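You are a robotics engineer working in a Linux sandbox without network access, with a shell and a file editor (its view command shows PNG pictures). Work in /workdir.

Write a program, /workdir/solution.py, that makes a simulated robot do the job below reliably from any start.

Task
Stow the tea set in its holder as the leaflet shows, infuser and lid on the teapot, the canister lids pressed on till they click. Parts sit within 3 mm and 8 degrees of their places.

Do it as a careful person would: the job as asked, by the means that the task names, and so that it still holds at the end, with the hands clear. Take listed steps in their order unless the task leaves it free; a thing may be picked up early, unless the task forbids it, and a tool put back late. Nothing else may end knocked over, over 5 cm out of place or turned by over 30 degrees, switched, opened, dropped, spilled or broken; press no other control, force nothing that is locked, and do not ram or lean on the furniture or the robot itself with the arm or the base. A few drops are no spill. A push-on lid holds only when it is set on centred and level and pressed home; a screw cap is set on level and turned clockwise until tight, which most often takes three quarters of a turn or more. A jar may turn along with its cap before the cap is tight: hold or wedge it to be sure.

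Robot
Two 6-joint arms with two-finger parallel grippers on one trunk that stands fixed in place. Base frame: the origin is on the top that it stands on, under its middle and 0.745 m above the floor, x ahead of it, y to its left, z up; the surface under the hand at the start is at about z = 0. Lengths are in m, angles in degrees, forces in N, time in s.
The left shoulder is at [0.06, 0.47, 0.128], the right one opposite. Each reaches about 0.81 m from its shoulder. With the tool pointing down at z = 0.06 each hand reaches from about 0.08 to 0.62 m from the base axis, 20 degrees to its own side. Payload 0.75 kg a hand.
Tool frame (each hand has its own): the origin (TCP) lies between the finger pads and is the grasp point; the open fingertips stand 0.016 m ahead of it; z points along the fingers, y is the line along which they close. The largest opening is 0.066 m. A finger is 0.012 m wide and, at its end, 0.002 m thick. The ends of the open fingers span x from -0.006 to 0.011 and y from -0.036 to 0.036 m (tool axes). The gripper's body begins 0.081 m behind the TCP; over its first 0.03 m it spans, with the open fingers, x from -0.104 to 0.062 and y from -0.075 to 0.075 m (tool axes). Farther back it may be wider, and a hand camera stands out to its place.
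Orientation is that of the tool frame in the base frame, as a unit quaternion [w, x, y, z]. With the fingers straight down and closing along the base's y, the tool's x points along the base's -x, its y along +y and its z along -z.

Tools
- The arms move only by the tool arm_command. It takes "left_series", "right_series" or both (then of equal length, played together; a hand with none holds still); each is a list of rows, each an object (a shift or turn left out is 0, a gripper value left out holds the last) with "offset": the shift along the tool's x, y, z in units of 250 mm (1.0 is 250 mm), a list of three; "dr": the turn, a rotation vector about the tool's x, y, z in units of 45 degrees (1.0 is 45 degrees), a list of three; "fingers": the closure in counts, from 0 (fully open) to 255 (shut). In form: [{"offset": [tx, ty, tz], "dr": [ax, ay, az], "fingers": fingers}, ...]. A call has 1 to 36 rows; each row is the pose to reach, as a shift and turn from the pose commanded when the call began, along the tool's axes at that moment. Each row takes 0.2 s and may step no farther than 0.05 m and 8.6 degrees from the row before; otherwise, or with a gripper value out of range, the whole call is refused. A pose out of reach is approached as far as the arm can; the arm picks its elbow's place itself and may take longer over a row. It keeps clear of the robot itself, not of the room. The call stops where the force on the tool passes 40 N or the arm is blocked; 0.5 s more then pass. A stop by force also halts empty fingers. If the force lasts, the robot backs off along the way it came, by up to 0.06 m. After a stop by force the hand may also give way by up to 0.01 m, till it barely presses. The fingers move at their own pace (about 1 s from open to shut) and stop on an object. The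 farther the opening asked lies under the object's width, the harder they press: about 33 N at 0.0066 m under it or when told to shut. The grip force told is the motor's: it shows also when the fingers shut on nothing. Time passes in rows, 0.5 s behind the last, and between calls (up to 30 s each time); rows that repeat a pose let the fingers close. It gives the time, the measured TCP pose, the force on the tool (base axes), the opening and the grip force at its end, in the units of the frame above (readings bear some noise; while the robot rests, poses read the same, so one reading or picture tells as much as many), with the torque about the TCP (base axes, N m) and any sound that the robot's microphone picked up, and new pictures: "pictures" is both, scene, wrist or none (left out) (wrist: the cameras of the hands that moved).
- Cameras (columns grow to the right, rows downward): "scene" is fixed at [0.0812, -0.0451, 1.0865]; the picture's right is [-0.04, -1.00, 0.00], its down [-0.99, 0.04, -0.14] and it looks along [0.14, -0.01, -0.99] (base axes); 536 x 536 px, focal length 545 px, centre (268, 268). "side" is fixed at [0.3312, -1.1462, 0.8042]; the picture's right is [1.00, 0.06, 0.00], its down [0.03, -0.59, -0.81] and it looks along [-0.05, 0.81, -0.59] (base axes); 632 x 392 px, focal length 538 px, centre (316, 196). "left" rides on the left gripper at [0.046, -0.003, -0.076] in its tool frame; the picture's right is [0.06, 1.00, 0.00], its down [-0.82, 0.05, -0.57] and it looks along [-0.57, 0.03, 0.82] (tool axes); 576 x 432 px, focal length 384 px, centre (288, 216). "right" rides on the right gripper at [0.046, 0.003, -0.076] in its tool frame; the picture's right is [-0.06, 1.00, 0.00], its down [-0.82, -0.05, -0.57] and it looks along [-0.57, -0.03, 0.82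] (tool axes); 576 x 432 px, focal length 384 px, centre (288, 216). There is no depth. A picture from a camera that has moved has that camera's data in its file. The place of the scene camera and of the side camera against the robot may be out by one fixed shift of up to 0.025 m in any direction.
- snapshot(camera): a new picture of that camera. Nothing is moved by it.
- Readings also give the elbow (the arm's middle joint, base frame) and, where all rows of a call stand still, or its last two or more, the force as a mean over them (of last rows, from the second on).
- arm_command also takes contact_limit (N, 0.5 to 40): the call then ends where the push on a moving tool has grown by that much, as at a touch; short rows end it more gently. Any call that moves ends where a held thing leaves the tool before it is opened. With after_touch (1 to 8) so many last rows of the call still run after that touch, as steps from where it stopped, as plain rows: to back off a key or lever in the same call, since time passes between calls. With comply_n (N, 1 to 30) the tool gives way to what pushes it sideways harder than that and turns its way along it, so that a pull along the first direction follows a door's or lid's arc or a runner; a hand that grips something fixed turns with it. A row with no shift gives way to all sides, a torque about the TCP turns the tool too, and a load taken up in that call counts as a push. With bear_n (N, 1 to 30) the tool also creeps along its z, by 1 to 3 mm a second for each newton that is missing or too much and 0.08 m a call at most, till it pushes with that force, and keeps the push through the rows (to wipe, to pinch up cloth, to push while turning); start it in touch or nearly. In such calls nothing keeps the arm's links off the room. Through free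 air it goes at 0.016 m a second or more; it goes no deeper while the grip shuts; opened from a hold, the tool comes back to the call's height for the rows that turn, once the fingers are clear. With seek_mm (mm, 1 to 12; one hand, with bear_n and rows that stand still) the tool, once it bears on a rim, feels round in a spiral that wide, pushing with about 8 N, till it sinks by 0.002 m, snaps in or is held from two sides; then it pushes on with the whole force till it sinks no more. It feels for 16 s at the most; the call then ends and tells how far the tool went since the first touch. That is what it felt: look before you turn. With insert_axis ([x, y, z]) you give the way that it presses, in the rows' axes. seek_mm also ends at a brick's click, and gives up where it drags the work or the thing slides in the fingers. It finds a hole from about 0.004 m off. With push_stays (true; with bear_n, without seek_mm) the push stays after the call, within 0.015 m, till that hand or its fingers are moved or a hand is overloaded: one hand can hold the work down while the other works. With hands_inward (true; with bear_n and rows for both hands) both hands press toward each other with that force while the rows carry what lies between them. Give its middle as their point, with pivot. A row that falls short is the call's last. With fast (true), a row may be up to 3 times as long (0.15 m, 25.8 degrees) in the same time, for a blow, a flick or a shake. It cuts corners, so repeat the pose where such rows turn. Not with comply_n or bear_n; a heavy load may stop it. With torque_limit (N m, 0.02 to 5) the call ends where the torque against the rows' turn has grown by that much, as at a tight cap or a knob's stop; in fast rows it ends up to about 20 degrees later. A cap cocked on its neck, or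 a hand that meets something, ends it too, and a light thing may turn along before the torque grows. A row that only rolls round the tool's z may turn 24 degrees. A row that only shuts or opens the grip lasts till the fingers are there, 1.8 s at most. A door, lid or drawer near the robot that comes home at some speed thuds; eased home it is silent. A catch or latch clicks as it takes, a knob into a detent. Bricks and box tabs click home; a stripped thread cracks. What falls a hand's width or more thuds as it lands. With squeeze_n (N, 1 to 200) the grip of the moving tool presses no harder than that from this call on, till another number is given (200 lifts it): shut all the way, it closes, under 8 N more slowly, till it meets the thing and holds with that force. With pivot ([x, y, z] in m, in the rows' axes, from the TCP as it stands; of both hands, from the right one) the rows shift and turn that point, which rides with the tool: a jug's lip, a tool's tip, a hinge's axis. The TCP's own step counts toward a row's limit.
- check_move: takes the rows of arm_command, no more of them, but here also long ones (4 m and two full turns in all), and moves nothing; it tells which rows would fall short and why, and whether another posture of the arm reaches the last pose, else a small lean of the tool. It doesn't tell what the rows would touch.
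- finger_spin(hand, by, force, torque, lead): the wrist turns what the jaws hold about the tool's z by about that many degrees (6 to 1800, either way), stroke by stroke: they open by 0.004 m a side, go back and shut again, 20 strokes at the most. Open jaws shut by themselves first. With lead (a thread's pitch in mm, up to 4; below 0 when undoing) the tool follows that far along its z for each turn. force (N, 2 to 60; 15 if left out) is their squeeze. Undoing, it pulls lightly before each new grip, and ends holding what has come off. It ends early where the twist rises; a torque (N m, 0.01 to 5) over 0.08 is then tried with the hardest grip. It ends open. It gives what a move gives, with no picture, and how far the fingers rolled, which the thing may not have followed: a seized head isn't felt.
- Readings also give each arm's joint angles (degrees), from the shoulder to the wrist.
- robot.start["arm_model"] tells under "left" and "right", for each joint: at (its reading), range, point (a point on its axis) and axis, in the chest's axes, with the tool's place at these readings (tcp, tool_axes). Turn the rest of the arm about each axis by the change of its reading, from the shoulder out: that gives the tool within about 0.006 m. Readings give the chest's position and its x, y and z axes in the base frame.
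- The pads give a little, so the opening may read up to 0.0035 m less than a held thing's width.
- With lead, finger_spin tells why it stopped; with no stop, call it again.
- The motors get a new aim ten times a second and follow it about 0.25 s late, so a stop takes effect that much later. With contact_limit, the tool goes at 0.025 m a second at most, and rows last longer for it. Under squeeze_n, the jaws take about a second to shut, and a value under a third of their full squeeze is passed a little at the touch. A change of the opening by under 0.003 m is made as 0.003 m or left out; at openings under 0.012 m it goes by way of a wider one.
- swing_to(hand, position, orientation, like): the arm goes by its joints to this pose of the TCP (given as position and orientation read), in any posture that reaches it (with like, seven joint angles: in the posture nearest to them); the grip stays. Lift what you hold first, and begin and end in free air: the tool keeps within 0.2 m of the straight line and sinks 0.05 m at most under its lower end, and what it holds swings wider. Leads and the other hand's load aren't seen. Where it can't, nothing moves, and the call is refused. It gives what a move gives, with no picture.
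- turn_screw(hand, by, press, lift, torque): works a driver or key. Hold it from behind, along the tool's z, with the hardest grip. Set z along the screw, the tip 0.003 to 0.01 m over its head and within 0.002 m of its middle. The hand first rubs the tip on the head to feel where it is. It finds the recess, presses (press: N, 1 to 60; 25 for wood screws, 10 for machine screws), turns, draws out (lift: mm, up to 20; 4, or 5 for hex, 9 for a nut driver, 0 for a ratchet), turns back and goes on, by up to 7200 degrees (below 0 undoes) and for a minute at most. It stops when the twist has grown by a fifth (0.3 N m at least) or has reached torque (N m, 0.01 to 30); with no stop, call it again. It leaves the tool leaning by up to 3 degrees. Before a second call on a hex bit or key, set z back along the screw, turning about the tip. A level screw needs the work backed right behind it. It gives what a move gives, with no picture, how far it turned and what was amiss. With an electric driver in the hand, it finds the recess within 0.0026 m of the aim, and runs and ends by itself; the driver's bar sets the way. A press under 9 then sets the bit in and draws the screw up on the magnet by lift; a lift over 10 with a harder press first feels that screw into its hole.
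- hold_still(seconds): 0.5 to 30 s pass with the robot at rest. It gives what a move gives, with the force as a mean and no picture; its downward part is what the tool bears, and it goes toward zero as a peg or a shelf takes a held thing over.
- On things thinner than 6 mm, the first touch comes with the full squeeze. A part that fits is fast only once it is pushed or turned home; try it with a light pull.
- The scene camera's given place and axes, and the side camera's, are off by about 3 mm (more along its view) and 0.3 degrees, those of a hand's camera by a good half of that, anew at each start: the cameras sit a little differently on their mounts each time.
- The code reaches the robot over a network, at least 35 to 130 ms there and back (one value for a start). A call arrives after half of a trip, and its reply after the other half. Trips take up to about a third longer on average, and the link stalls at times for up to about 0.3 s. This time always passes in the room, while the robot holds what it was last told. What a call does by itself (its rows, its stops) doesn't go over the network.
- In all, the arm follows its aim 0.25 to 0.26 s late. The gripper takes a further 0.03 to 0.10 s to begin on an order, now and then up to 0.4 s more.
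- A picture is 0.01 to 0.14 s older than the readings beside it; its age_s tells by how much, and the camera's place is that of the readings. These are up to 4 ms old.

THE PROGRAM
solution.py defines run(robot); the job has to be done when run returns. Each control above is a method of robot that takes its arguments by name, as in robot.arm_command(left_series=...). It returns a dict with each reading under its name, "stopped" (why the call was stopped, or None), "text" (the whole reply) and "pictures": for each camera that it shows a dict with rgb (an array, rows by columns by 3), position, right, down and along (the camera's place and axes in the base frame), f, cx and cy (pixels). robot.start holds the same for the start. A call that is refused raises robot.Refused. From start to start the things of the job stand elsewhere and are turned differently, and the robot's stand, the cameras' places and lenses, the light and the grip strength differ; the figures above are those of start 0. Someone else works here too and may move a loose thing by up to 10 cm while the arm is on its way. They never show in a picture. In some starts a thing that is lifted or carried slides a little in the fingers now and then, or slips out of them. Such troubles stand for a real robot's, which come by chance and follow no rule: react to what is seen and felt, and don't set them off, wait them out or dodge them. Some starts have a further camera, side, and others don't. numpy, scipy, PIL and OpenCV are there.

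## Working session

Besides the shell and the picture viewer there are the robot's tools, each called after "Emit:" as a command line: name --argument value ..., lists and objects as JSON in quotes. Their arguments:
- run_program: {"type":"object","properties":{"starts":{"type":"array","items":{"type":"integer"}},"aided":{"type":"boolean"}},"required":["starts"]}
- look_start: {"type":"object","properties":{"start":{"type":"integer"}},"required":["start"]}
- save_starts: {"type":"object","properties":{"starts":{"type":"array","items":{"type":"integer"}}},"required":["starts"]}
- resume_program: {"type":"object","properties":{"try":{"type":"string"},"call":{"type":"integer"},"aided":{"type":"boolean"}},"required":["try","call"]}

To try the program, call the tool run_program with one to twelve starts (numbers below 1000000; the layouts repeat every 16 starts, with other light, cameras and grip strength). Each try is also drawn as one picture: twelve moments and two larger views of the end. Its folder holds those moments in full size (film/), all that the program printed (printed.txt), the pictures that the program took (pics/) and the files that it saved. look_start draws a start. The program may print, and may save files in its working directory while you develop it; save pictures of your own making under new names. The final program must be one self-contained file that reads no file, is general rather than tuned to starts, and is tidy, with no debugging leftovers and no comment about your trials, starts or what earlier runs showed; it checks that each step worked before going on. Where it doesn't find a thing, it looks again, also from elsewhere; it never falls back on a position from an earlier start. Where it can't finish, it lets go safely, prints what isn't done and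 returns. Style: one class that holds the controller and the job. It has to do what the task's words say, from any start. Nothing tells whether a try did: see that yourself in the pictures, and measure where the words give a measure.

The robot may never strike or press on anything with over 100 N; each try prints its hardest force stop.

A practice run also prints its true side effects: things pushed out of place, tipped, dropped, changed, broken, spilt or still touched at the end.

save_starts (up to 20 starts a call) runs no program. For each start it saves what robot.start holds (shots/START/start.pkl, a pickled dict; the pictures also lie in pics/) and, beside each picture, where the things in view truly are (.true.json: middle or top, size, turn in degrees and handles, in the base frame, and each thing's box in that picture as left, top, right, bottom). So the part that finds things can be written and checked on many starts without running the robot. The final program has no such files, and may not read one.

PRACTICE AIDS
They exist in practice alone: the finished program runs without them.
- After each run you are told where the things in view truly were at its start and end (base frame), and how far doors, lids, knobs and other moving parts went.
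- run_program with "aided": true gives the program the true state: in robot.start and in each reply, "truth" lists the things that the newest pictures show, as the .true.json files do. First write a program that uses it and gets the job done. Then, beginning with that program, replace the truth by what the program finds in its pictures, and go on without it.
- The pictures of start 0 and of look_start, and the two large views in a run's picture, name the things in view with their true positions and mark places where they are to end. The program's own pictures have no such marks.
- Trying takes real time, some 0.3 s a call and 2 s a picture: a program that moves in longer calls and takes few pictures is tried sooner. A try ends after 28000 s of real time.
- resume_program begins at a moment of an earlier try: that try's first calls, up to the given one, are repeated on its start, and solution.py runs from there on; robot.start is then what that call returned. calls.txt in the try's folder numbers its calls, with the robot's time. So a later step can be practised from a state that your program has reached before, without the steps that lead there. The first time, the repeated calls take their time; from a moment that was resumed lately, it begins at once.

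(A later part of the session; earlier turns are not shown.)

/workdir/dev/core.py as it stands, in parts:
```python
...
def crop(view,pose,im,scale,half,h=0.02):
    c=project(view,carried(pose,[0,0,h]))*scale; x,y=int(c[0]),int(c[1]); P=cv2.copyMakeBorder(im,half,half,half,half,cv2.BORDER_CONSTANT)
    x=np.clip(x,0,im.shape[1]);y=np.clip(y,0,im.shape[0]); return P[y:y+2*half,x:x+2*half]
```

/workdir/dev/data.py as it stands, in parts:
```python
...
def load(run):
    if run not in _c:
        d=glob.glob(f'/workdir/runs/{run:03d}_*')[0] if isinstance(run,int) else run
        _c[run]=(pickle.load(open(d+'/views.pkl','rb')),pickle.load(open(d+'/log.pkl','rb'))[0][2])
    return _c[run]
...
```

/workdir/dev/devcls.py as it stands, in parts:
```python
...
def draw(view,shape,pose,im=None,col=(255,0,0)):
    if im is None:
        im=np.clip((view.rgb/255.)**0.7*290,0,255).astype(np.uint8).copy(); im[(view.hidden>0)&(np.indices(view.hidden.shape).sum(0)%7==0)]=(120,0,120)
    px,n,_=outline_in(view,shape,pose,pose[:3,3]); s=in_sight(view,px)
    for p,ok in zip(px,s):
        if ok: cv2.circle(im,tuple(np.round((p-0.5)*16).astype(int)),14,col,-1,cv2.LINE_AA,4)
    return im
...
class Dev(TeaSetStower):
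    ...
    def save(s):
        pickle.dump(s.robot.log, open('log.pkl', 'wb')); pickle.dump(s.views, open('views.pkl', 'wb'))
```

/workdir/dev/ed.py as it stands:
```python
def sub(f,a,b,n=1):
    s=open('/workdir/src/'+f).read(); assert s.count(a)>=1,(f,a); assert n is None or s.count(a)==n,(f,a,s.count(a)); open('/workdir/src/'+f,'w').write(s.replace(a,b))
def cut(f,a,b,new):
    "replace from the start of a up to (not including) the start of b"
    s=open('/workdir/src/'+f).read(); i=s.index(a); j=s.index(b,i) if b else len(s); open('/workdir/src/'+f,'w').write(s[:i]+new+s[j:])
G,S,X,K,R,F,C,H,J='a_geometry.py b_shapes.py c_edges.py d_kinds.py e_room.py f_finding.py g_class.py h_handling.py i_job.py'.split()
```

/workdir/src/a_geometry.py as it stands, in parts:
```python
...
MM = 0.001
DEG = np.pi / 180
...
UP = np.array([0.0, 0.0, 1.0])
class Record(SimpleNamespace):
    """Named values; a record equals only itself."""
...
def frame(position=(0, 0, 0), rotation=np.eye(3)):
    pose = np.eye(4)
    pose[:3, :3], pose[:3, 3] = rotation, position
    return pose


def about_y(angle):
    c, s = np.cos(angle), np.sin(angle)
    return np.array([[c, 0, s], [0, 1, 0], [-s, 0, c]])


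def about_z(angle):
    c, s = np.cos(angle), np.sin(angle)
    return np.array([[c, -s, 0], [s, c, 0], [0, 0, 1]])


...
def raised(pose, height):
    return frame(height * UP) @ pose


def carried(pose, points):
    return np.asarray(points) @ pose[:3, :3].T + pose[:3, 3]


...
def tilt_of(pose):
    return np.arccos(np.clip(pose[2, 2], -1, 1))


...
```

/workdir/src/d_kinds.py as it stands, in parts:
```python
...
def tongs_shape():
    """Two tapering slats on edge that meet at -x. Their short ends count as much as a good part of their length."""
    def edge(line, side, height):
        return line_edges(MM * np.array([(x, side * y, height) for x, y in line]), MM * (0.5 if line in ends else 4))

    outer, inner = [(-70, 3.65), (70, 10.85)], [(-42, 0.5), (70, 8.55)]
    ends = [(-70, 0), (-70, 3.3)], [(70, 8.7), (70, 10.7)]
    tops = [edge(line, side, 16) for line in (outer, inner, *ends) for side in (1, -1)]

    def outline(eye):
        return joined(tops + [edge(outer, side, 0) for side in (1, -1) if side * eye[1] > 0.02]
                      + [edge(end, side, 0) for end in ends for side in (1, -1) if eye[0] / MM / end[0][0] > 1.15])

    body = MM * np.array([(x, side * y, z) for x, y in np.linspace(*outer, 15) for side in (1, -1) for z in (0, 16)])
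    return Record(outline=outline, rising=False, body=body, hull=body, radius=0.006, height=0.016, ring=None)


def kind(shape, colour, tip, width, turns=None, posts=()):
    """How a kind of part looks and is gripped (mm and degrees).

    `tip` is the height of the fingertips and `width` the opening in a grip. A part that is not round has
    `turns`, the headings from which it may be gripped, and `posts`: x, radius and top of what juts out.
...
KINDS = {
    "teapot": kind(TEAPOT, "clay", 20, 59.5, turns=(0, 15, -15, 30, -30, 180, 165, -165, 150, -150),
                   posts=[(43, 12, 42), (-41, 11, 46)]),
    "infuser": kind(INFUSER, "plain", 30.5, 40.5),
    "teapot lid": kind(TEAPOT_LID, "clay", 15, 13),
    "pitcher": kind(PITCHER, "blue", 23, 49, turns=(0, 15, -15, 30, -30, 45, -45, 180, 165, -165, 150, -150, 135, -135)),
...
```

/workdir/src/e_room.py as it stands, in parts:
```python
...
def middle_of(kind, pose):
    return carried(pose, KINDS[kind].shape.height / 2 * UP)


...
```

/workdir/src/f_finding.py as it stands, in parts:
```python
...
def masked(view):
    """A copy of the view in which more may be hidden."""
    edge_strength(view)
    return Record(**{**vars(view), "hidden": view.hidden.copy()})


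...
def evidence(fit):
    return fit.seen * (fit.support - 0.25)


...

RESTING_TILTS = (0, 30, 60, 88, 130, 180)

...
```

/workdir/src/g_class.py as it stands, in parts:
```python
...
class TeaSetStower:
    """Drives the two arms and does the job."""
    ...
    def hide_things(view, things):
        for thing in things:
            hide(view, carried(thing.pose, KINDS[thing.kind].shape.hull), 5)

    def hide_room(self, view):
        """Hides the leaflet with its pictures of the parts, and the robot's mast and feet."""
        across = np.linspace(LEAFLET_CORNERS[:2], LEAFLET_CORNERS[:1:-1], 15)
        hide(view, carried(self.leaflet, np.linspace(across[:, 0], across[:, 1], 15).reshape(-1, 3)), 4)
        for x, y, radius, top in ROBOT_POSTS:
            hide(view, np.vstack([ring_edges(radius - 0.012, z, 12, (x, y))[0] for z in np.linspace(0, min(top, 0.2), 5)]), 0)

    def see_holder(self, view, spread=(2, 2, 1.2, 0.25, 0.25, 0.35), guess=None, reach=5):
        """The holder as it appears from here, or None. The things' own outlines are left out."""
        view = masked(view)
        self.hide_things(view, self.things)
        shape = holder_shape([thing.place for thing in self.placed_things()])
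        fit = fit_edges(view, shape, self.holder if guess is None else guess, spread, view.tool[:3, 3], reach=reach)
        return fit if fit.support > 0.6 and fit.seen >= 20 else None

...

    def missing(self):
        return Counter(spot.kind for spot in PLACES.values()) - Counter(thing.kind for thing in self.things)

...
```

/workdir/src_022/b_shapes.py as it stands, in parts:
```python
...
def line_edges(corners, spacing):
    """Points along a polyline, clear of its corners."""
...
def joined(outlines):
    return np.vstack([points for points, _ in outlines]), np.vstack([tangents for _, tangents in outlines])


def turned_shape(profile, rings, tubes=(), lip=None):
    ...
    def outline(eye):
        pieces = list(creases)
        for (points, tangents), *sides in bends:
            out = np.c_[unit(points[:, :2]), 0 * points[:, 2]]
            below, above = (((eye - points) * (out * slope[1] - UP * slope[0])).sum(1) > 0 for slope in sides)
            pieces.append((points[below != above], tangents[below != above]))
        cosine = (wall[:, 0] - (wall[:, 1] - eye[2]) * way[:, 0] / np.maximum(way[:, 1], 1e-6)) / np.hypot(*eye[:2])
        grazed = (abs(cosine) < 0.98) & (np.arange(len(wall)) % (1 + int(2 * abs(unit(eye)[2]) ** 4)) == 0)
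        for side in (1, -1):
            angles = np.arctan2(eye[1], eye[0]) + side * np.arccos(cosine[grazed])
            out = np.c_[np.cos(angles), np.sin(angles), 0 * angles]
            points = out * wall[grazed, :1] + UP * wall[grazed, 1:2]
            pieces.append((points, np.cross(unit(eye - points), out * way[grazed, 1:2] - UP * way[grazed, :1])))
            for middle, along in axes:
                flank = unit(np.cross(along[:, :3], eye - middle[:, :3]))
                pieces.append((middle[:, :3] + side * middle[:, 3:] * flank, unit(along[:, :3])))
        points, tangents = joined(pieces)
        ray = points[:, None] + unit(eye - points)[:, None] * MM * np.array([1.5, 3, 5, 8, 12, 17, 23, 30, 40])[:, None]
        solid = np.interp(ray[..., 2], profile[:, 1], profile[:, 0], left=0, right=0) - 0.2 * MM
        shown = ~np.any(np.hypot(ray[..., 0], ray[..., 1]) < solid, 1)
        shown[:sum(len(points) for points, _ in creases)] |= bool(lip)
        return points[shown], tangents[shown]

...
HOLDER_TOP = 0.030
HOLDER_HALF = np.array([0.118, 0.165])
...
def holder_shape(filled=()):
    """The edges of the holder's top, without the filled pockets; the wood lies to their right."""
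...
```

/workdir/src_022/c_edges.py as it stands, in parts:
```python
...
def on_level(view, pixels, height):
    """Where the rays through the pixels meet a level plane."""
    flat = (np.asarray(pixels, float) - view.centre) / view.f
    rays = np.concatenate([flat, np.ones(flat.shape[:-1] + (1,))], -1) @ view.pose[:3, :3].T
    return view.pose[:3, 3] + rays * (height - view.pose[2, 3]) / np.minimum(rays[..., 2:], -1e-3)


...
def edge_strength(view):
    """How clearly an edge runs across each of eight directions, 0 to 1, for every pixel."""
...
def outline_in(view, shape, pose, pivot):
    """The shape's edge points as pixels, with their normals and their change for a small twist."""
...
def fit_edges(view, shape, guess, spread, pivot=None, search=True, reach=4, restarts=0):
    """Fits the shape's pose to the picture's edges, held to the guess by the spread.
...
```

View /workdir/v/a.png

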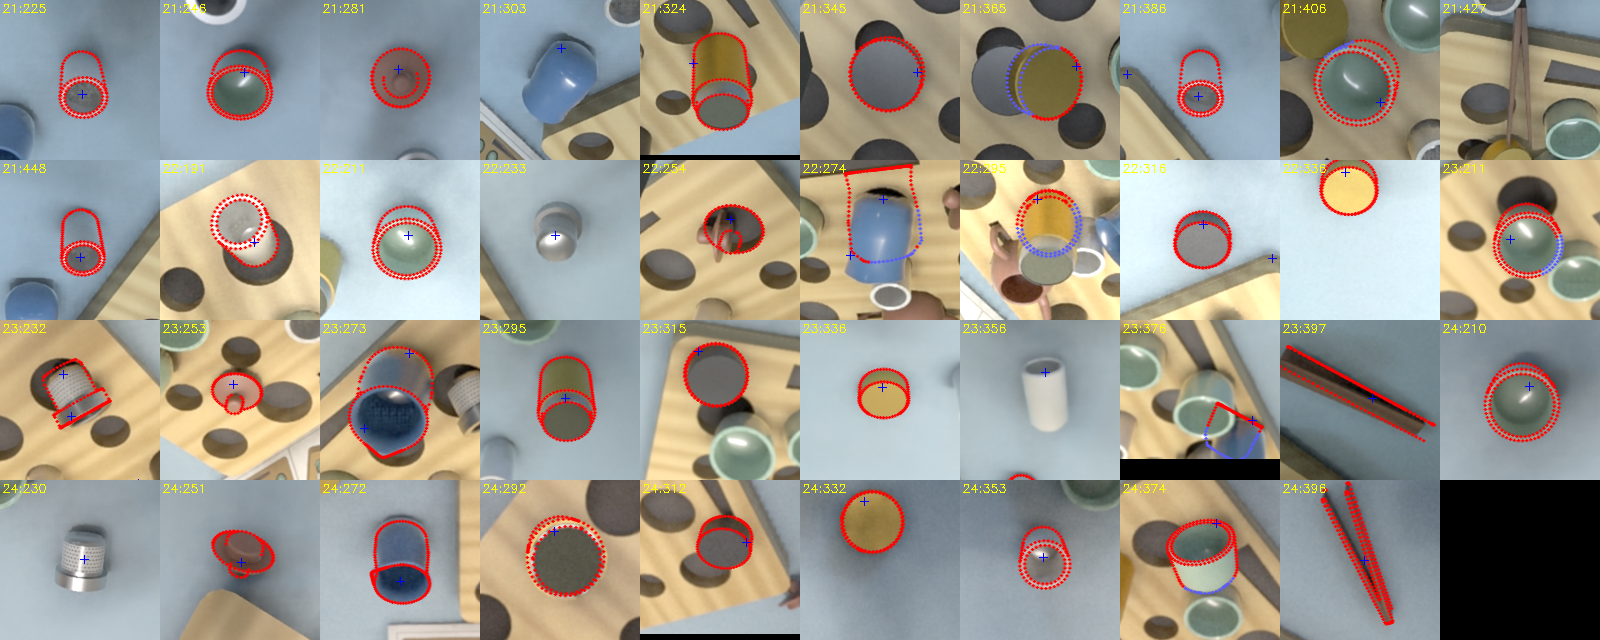

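```bash
cd /workdir; grep -B8 -A3 "SETBACK the left arm was stopped" runs/025_start21/dbg.txt | cut -c1-200; grep -B4 -A3 "cannot reach" runs/025_start24/dbg.txt | cut -c1-200;  python - <<'E'
import pickle,numpy as np
L=pickle.load(open('/workdir/runs/025_start21/log.pkl','rb'))
for n,(nm,kw,r) in enumerate(L):
    if 'blocked' in str(r.get('stopped')):
        for k in (n-1,n): r=L[k][2]; print(k,L[k][0],{a:r[a] for a in r if a.startswith('left') })
        print(r['text'][-600:])
E
cd dev; python - <<'E'
from ed import *
cut(F,'RESTING_TILTS',None,'''RESTING_TILTS = (0, 33, 60, 85, 132, 180)


def resting(name, spot, heading, tilt):
    """The pose of a part that leans so far toward the heading, with its middle over the spot and touching its level."""
    rotation = about_z(heading) @ about_y(tilt) @ about_z(np.pi / 2 * (name == "tongs"))
    pose = frame(spot - middle_of(name, frame(rotation=rotation)), rotation)
    return raised(pose, spot[2] - carried(pose, KINDS[name].shape.body)[:, 2].min())


def over_holder(holder, points, margin=0.0):
    return np.all(abs(carried(inv(holder), points)[..., :2]) < HOLDER_HALF + margin, -1)


def hide_holder_edges(view, holder):
    for depth in (0, 0.015, HOLDER_TOP):
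        pixels, normals, _ = outline_in(view, holder_shape(), raised(holder, -depth), np.zeros(3))
        strokes = np.clip(pixels[:, None] + np.array([[6], [-6]]) * (normals[:, None, ::-1] * (1, -1)), -999, 999)
        cv2.polylines(view.hidden, strokes.astype(np.int32), False, 1, 4)


def strange_spots(view, holder):
    """The spots on the table or the holder round which the edges in sight crowd most."""
    crowd = cv2.GaussianBlur(np.maximum(edge_strength(view).max(0) - 0.3, 0) * (view.hidden == 0), (0, 0), 20)
    peaks = np.argwhere((crowd == cv2.dilate(crowd, np.ones((41, 41)))) & (crowd > 0.004))
    for row, column in sorted(peaks, key=lambda peak: -crowd[tuple(peak)]):
        high, low = (on_level(view, (column, row), level + 0.02) - 0.02 * UP for level in (HOLDER_TOP, 0))
        yield high if over_holder(holder, high) else low


def fit_tumbled(view, name, guess, spread, **options):
    """Fits a part in any pose; the spread holds in the base's axes, about the part's middle."""
    def outline(eye):
        points, tangents = KINDS[name].shape.outline(carried(inv(within), eye))
        return carried(within, points), tangents @ within[:3, :3].T

    middle = frame(middle_of(name, guess))
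    within = inv(middle) @ guess
    fit = fit_edges(view, Record(outline=outline, rising=False), middle, spread, **options)
    fit.pose = fit.pose @ within
    return fit


def fit_stray(view, name, spot):
    """The best few fits of a part that may have come to rest in any way near the spot; in the holder it may have sunk."""
    tongs, sunk = name == "tongs", 6 * (spot[2] > 0.01)
    guesses = [resting(name, spot - sunk * MM * UP, heading * DEG, tilt * DEG) for tilt in ((0, 90) if tongs else RESTING_TILTS)
               for heading in range(0, 360, 15 if tongs else 30 if tilt % 180 else 360)]
    fits = [fit_tumbled(view, name, guess, (*[25 if tongs else 11] * 2, 1.5 + sunk, 6, 6, 8)) for guess in guesses]
    return sorted((fit_tumbled(view, name, fit.pose, (4, 4, 1 + sunk / 2, 5, 5, 6), restarts=6)
                   for fit in sorted(fits, key=evidence)[-5:]), key=evidence)
''')
sub(S,'''        shown[:sum(len(points) for points, _ in creases)] |= bool(lip)
''','''        shown[:sum(len(points) for points, _ in creases)] |= bool(lip) and eye[2] > profile[-1, 1]
''')
cut(K,'    def outline(eye):\n        return joined(tops','    body = MM * np.array([(x, side * y, z)','''    def outline(eye):
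        if eye[2] < 0.008:
            points, tangents = outline(eye * (1, 1, -1) + 0.0161 * UP)
            return points * (1, 1, -1) + 0.016 * UP, tangents * (1, 1, -1)
        near, steepness = np.copysign(1, eye[1]), (eye[2] - 0.008) / max(abs(eye[1]), MM)
        pieces = tops if steepness > 0.3 else [edge(outer, near, 16)]
        if steepness < 0.7:
            pieces = pieces + [line_edges(MM * np.array([(x, near * y, 0), (x, near * y, 16)]), 1.5 * MM) for x, y in outer]
        return joined(pieces + [edge(outer, near, 0)] * int(abs(eye[1]) > 0.02)
                      + [edge(end, side, 0) for end in ends for side in (1, -1) if eye[0] / MM / end[0][0] > 1.15])

''')
sub(C,'''    def missing(self):''','''    def without_known(self, view):
        """A copy of the view in which the room, the known things and the holder's edges are hidden."""
        view, fit = masked(view), self.see_holder(view, (4, 4, 3, 1, 1, 1), reach=7)
        self.hide_room(view)
        self.hide_things(view, self.things)
        hide_holder_edges(view, fit.pose if fit else self.holder)
        return view

    def missing(self):''')
E
cat > t35.py <<'E'
from data import *
import sys,time
from multiprocessing import Pool
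def job(a):
    d,k,ns,P,tr=a; vs=[]
    for n in ns:
        v=view(d,n); D=v.d; s=TeaSetStower.__new__(TeaSetStower); s.leaflet=D['leaflet']; s.holder=D['holder']
        s.things=[Record(kind=a,pose=b,place=c) for a,b,c in D['things']]
        vs.append(s.without_known(v))
    v=vs[0]; t0=time.time(); pk=list(strange_spots(v,s.holder))[:4]; c=np.array(tr['centre']) if tr else P[:3,3]
    res=[fit_stray(v,k,p) for p in pk]
    if not res: return f'{d[-7:]} {k} no peaks',np.zeros((160,160,3),np.uint8)
    F=min(res,key=lambda F:norm((middle_of(k,F[-1].pose)-c)[:2])); f=F[-1]; m=middle_of(k,f.pose)
    txt='%s %-13s %d'%(d[-2:],k,ns[0])+' '+' '.join('%s%.2f/%.0f'%('*'*(r is F),r[-1].support,evidence(r[-1])) for r in res)+' tilt %.0f'%(tilt_of(f.pose)/DEG)+' %s'%(tr and tr['tilt'])+' err %s'%((m-c)*1e3).round()+' alt '+' '.join('%.0f:%.0f'%(tilt_of(g.pose)/DEG,evidence(g)) for g in F[-2::-1] if abs(tilt_of(g.pose)-tilt_of(f.pose))>0.3)
    im=draw(v,KINDS[k].shape,f.pose,scale=1)
    im=crop(v,frame(c),im,1,80,0).copy(); cv2.putText(im,f'{d[-2:]}:{ns[0]}',(2,12),0,0.4,(255,255,0)); return txt,im
A=[(d,*m) for d in sorted(glob.glob('/workdir/runs/'+sys.argv[1]+'*')) for m in pickle.load(open(d+'/marks.pkl','rb'))]
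cv2.setNumThreads(1)
R=Pool(2).map(job,A,1); tiles=[r[1] for r in R]; print('\n'.join(r[0] for r in R))
while len(tiles)%10: tiles.append(0*tiles[0])
from PIL import Image
Image.fromarray(np.vstack([np.hstack(tiles[i:i+10]) for i in range(0,len(tiles),10)])).save('/workdir/v/a.png')
E
OMP_NUM_THREADS=1 OPENBLAS_NUM_THREADS=1 python t35.py 025
```

```text
 240  431.3 thing sup 0.77 n 97 [ 0.52 -1.02 -0.16  0.04 -0.31 -0.  ] tilt 0.2
DROP tasting cup on table ang 10 [319.93 213.75  36.52] ([0.32, 0.215, 0.018], 0) [246, 248]
 252  450.8 thing sup 0.81 n 131 [-1.13  0.74  0.6   0.02  0.02  0.  ] tilt 0.1
 255  453.9 thing sup 0.78 n 132 [ 0.09  0.15 -0.06  0.01 -0.02 -0.  ] tilt 0.0
 255  453.9 steer [ 0.7  -0.53  0.61]
 258  458.3 gripped infuser w 39.1 [ 0.74  1.05  0.94 -0.29 -0.07 -0.11]
 260  460.1 thing sup 0.81 n 121 [ 0.23 -0.53 -0.2  -0.31 -0.2  -0.  ] tilt 0.5
   # 263 arm_command the left upper arm leant on something, up to 44 N | hardest press of base, trunk or arm so far: 44 N | stopped in row 7 (left hand): the arm was blocked (upper arm on something ou
SETBACK the left arm was stopped: stopped in row 7 (left hand): the arm was blocked (upper arm on something outside); the commanded pose is now the measured one
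   # 264 swing_to the left upper arm leant on something, up to 5 N | hardest press of base, trunk or arm so far: 44 N
   # 265 arm_command the left upper arm leant on something, up to 28 N | hardest press of base, trunk or arm so far: 44 N
   # 266 arm_command the left upper arm leant on something, up to 32 N | hardest press of base, trunk or arm so far: 44 N
 405  684.9 thing sup 0.78 n 65 [-0.1   0.14  0.12 -0.   -0.   -0.  ] tilt 0.1
 405  684.9 steer [ 0.17 -0.4  -1.28]
 408  689.7 gripped aroma cup w 31.0 [0.92 0.22 0.93 0.15 0.31 0.16]
 410  691.5 thing sup 0.72 n 56 [-1.33 -0.12 -0.24 -0.23  1.45  0.  ] tilt 1.1
SETBACK the right arm cannot reach that far
262 arm_command {'left_position': [0.2034, 0.2624, 0.0813], 'left_orientation': [0.107, 0.507, 0.855, -0.038], 'left_force': [0.6, -1.1, 0.0], 'left_mean force': [0.8, -0.75, -0.03], 'left_wrist_torque': [0.04, 0.02, -0.01], 'left_grip_width': 0.0661, 'left_grip_force': 0.1, 'left_joint angles': [56.5, -20.6, 0.0, 141.5, -2.0, 46.3, -3.7], 'left_elbow': [0.0317, 0.5122, 0.4299], "left joints allow a turn about the tool's z of": [170.0, -180.0]}
263 arm_command {'left_position': [0.2039, 0.2619, 0.1108], 'left_orientation': [0.093, 0.505, 0.858, -0.032], 'left_force': [0.8, 0.2, 0.4], 'left_wrist_torque': [0.0, -0.01, 0.03], 'left_grip_width': 0.0661, 'left_grip_force': 0.1, 'left_joint angles': [56.5, -22.6, 0.0, 136.4, -1.7, 55.0, -3.7], 'left_elbow': [0.027, 0.521, 0.4279], "left joints allow a turn about the tool's z of": [170.0, -180.0]}
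ht_wrist_torque: [0.0, -0.04, -0.01]
right_grip_width: 0.0661
right_grip_force: 0.1
right_joint angles: [7.1, -3.0, 0.0, 81.9, -2.6, 102.7, 0.3]
right_elbow: [0.104, -0.4651, 0.4309]
left joints allow a turn about the tool's z of: [170.0, -180.0]
the left upper arm leant on something, up to 44 N
chest position: [-0.0003, 0.0001, 0.128]
chest axes: [[1.0, 0.0001, 0.0], [-0.0001, 1.0, 0.0], [0.0, 0.0, 1.0]]
hardest press of base, trunk or arm so far: 44 N
stops so far: 1
stopped in row 7 (left hand): the arm was blocked (upper arm on something outside); the commanded pose is now the measured one
21 aroma cup     225 *0.89/61 0.82/22 0.73/32 0.63/15 tilt 0 0 err [-1.  1.  0.] alt 34:40 34:39 57:29 57:29
21 tasting cup   246 *0.71/61 0.34/6 0.92/42 0.86/37 tilt 0 0 err [ 1. -0.  0.] alt 34:33 171:31 84:31 85:29
21 teapot lid    281 0.69/39 0.53/18 *0.80/46 0.81/16 tilt 1 0 err [ 0. -0. -0.] alt 30:41 30:40 27:37 24:34
21 pitcher       303 *0.59/41 0.83/20 0.87/63 0.85/28 tilt 39 91 err [-6. -7. 11.] alt 56:37 86:33
21 gold canister 324 0.82/23 *0.78/34 0.34/3 0.41/7 tilt 1 0 err [-0. -0. -0.] alt 31:22 30:20 87:17 179:16
21 black lid     345 *0.89/60 0.71/13 0.76/15 0.91/19 tilt 1 None err [ -1.   0. -25.] alt 24:47 19:45 33:44 37:43
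21 gold lid      365 0.78/13 0.76/15 0.74/14 *0.89/24 tilt 33 None err [  1.   4. -19.] alt 
21 aroma cup     386 *0.90/63 0.50/27 0.61/16 0.58/10 tilt 0 0 err [-0. -0. -0.] alt 71:35 68:33 176:32 36:30
21 tasting cup   406 *0.86/61 0.87/61 0.66/10 0.96/30 tilt 17 17 err [-1. -1.  1.] alt 36:53 36:53
21 tongs         427 0.47/12 0.88/22 *0.79/35 0.84/22 tilt 1 0 err [  2.   2. -30.] alt 93:23
21 aroma cup     448 *0.83/66 0.42/10 0.68/12 0.86/24 tilt 0 0 err [-2. -0. -1.] alt 76:36 70:32 37:32 88:29
22 aroma cup     191 *0.95/57 0.54/15 0.40/13 0.45/3 tilt 31 31 err [-7.  0.  1.] alt 3:30
22 tasting cup   211 *0.81/74 0.65/48 0.91/31 0.83/67 tilt 0 0 err [-5.  1.  1.] alt 54:54 55:53 173:39
22 infuser       233 *0.84/45 0.98/40 0.38/11 0.35/3 tilt 179 180 err [-7.  1.  0.] alt 81:28 81:24 59:22 32:20
22 teapot lid    254 *0.86/40 0.47/18 0.61/20 0.90/16 tilt 92 90 err [-10.   5.   7.] alt 71:29
22 pitcher       274 0.63/23 *0.86/27 0.60/16 0.56/13 tilt 58 57 err [-3. -0. -3.] alt 170:26 82:20
22 gold canister 295 0.56/11 *0.65/22 0.33/2 0.40/4 tilt 37 0 err [-18. -15.   3.] alt 59:17 179:15 133:12
22 black lid     316 *0.93/72 0.79/19 0.66/9 0.54/12 tilt 0 None err [  8.  14. -26.] alt 33:66 33:65 32:65 176:64
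22 gold lid      336 *0.95/74 0.73/21 0.51/9 0.58/14 tilt 0 None err [-24. -23. -29.] alt 31:66 31:65 31:64 176:63
23 tasting cup   211 0.52/18 *0.80/32 0.62/14 0.31/5 tilt 33 18 err [-4.  1.  7.] alt 16:28 59:26 87:19
23 infuser       232 *0.56/23 0.31/6 0.42/8 0.95/16 tilt 39 46 err [-10.   3.  11.] alt 2:23 59:23 62:22
23 teapot lid    253 0.66/24 *0.90/40 0.96/11 0.32/3 tilt 0 0 err [-5. -1. -0.] alt 84:31 31:27 30:23 83:22
23 pitcher       273 0.61/30 *0.62/32 0.44/24 0.49/14 tilt 29 0 err [-5.  4. -0.] alt 177:27 86:25 61:24
23 gold canister 295 *0.83/65 0.44/14 0.45/12 0.56/7 tilt 0 0 err [-5.  0. -1.] alt 76:41 178:36 21:35 91:25
23 black lid     315 *0.64/33 0.87/15 0.83/17 0.54/9 tilt 67 None err [  6.   1. -44.] alt 36:27 34:25
23 gold lid      336 0.42/15 *0.92/67 0.00/-0 0.83/17 tilt 0 None err [ 15.  11. -27.] alt 177:63 40:44 64:43 24:40
23 aroma cup     356 0.73/54 *0.68/49 0.62/22 0.71/8 tilt 87 88 err [-6.  1. -0.] alt 
23 tasting cup   376 0.62/24 0.88/31 *0.74/29 0.56/9 tilt 136 0 err [-14.  30.  10.] alt 43:26 42:23 33:13
23 tongs         397 *0.70/95 0.70/96 0.79/21 0.38/16 tilt 90 90 err [-7.  1.  2.] alt 7:61
24 tasting cup   210 *0.89/82 0.76/31 0.48/4 0.81/34 tilt 0 0 err [-1.  2.  1.] alt 19:59 22:53 21:51 23:50
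24 infuser       230 *0.57/45 0.84/50 0.98/45 0.56/14 tilt 59 79 err [-7.  6.  3.] alt 78:43 31:37 84:37 32:35
24 teapot lid    251 *0.87/57 0.53/11 0.51/14 0.91/10 tilt 131 132 err [-1.  2. -1.] alt 48:41 63:41
24 pitcher       272 *0.56/39 0.80/24 0.56/38 0.38/8 tilt 134 0 err [41. -1.  7.] alt 93:31 32:29 59:29
24 gold canister 292 *0.69/45 0.87/14 0.36/6 0.52/7 tilt 2 0 err [-4. -0. -3.] alt 178:32 26:25 27:25 32:22
24 black lid     312 0.65/18 *0.84/34 0.28/2 0.47/9 tilt 179 None err [  4.   9. -29.] alt 1:34 38:29 60:29 85:27
24 gold lid      332 *0.82/61 0.79/15 0.79/16 0.35/7 tilt 3 None err [ -8. -19. -35.] alt 31:47 31:47 176:40 26:36
24 aroma cup     353 *0.86/58 0.52/21 0.65/14 0.83/17 tilt 0 0 err [-5.  1.  0.] alt 22:44 34:43 34:43 32:38
24 tasting cup   374 0.39/13 *0.76/35 0.40/7 0.47/9 tilt 85 86 err [-3.  1. -0.] alt 21:26 57:18 36:18 58:16
24 tongs         396 *0.88/120 0.64/24 0.40/16 0.55/28 tilt 1 0 err [-3.  2.  0.] alt 88:58
```

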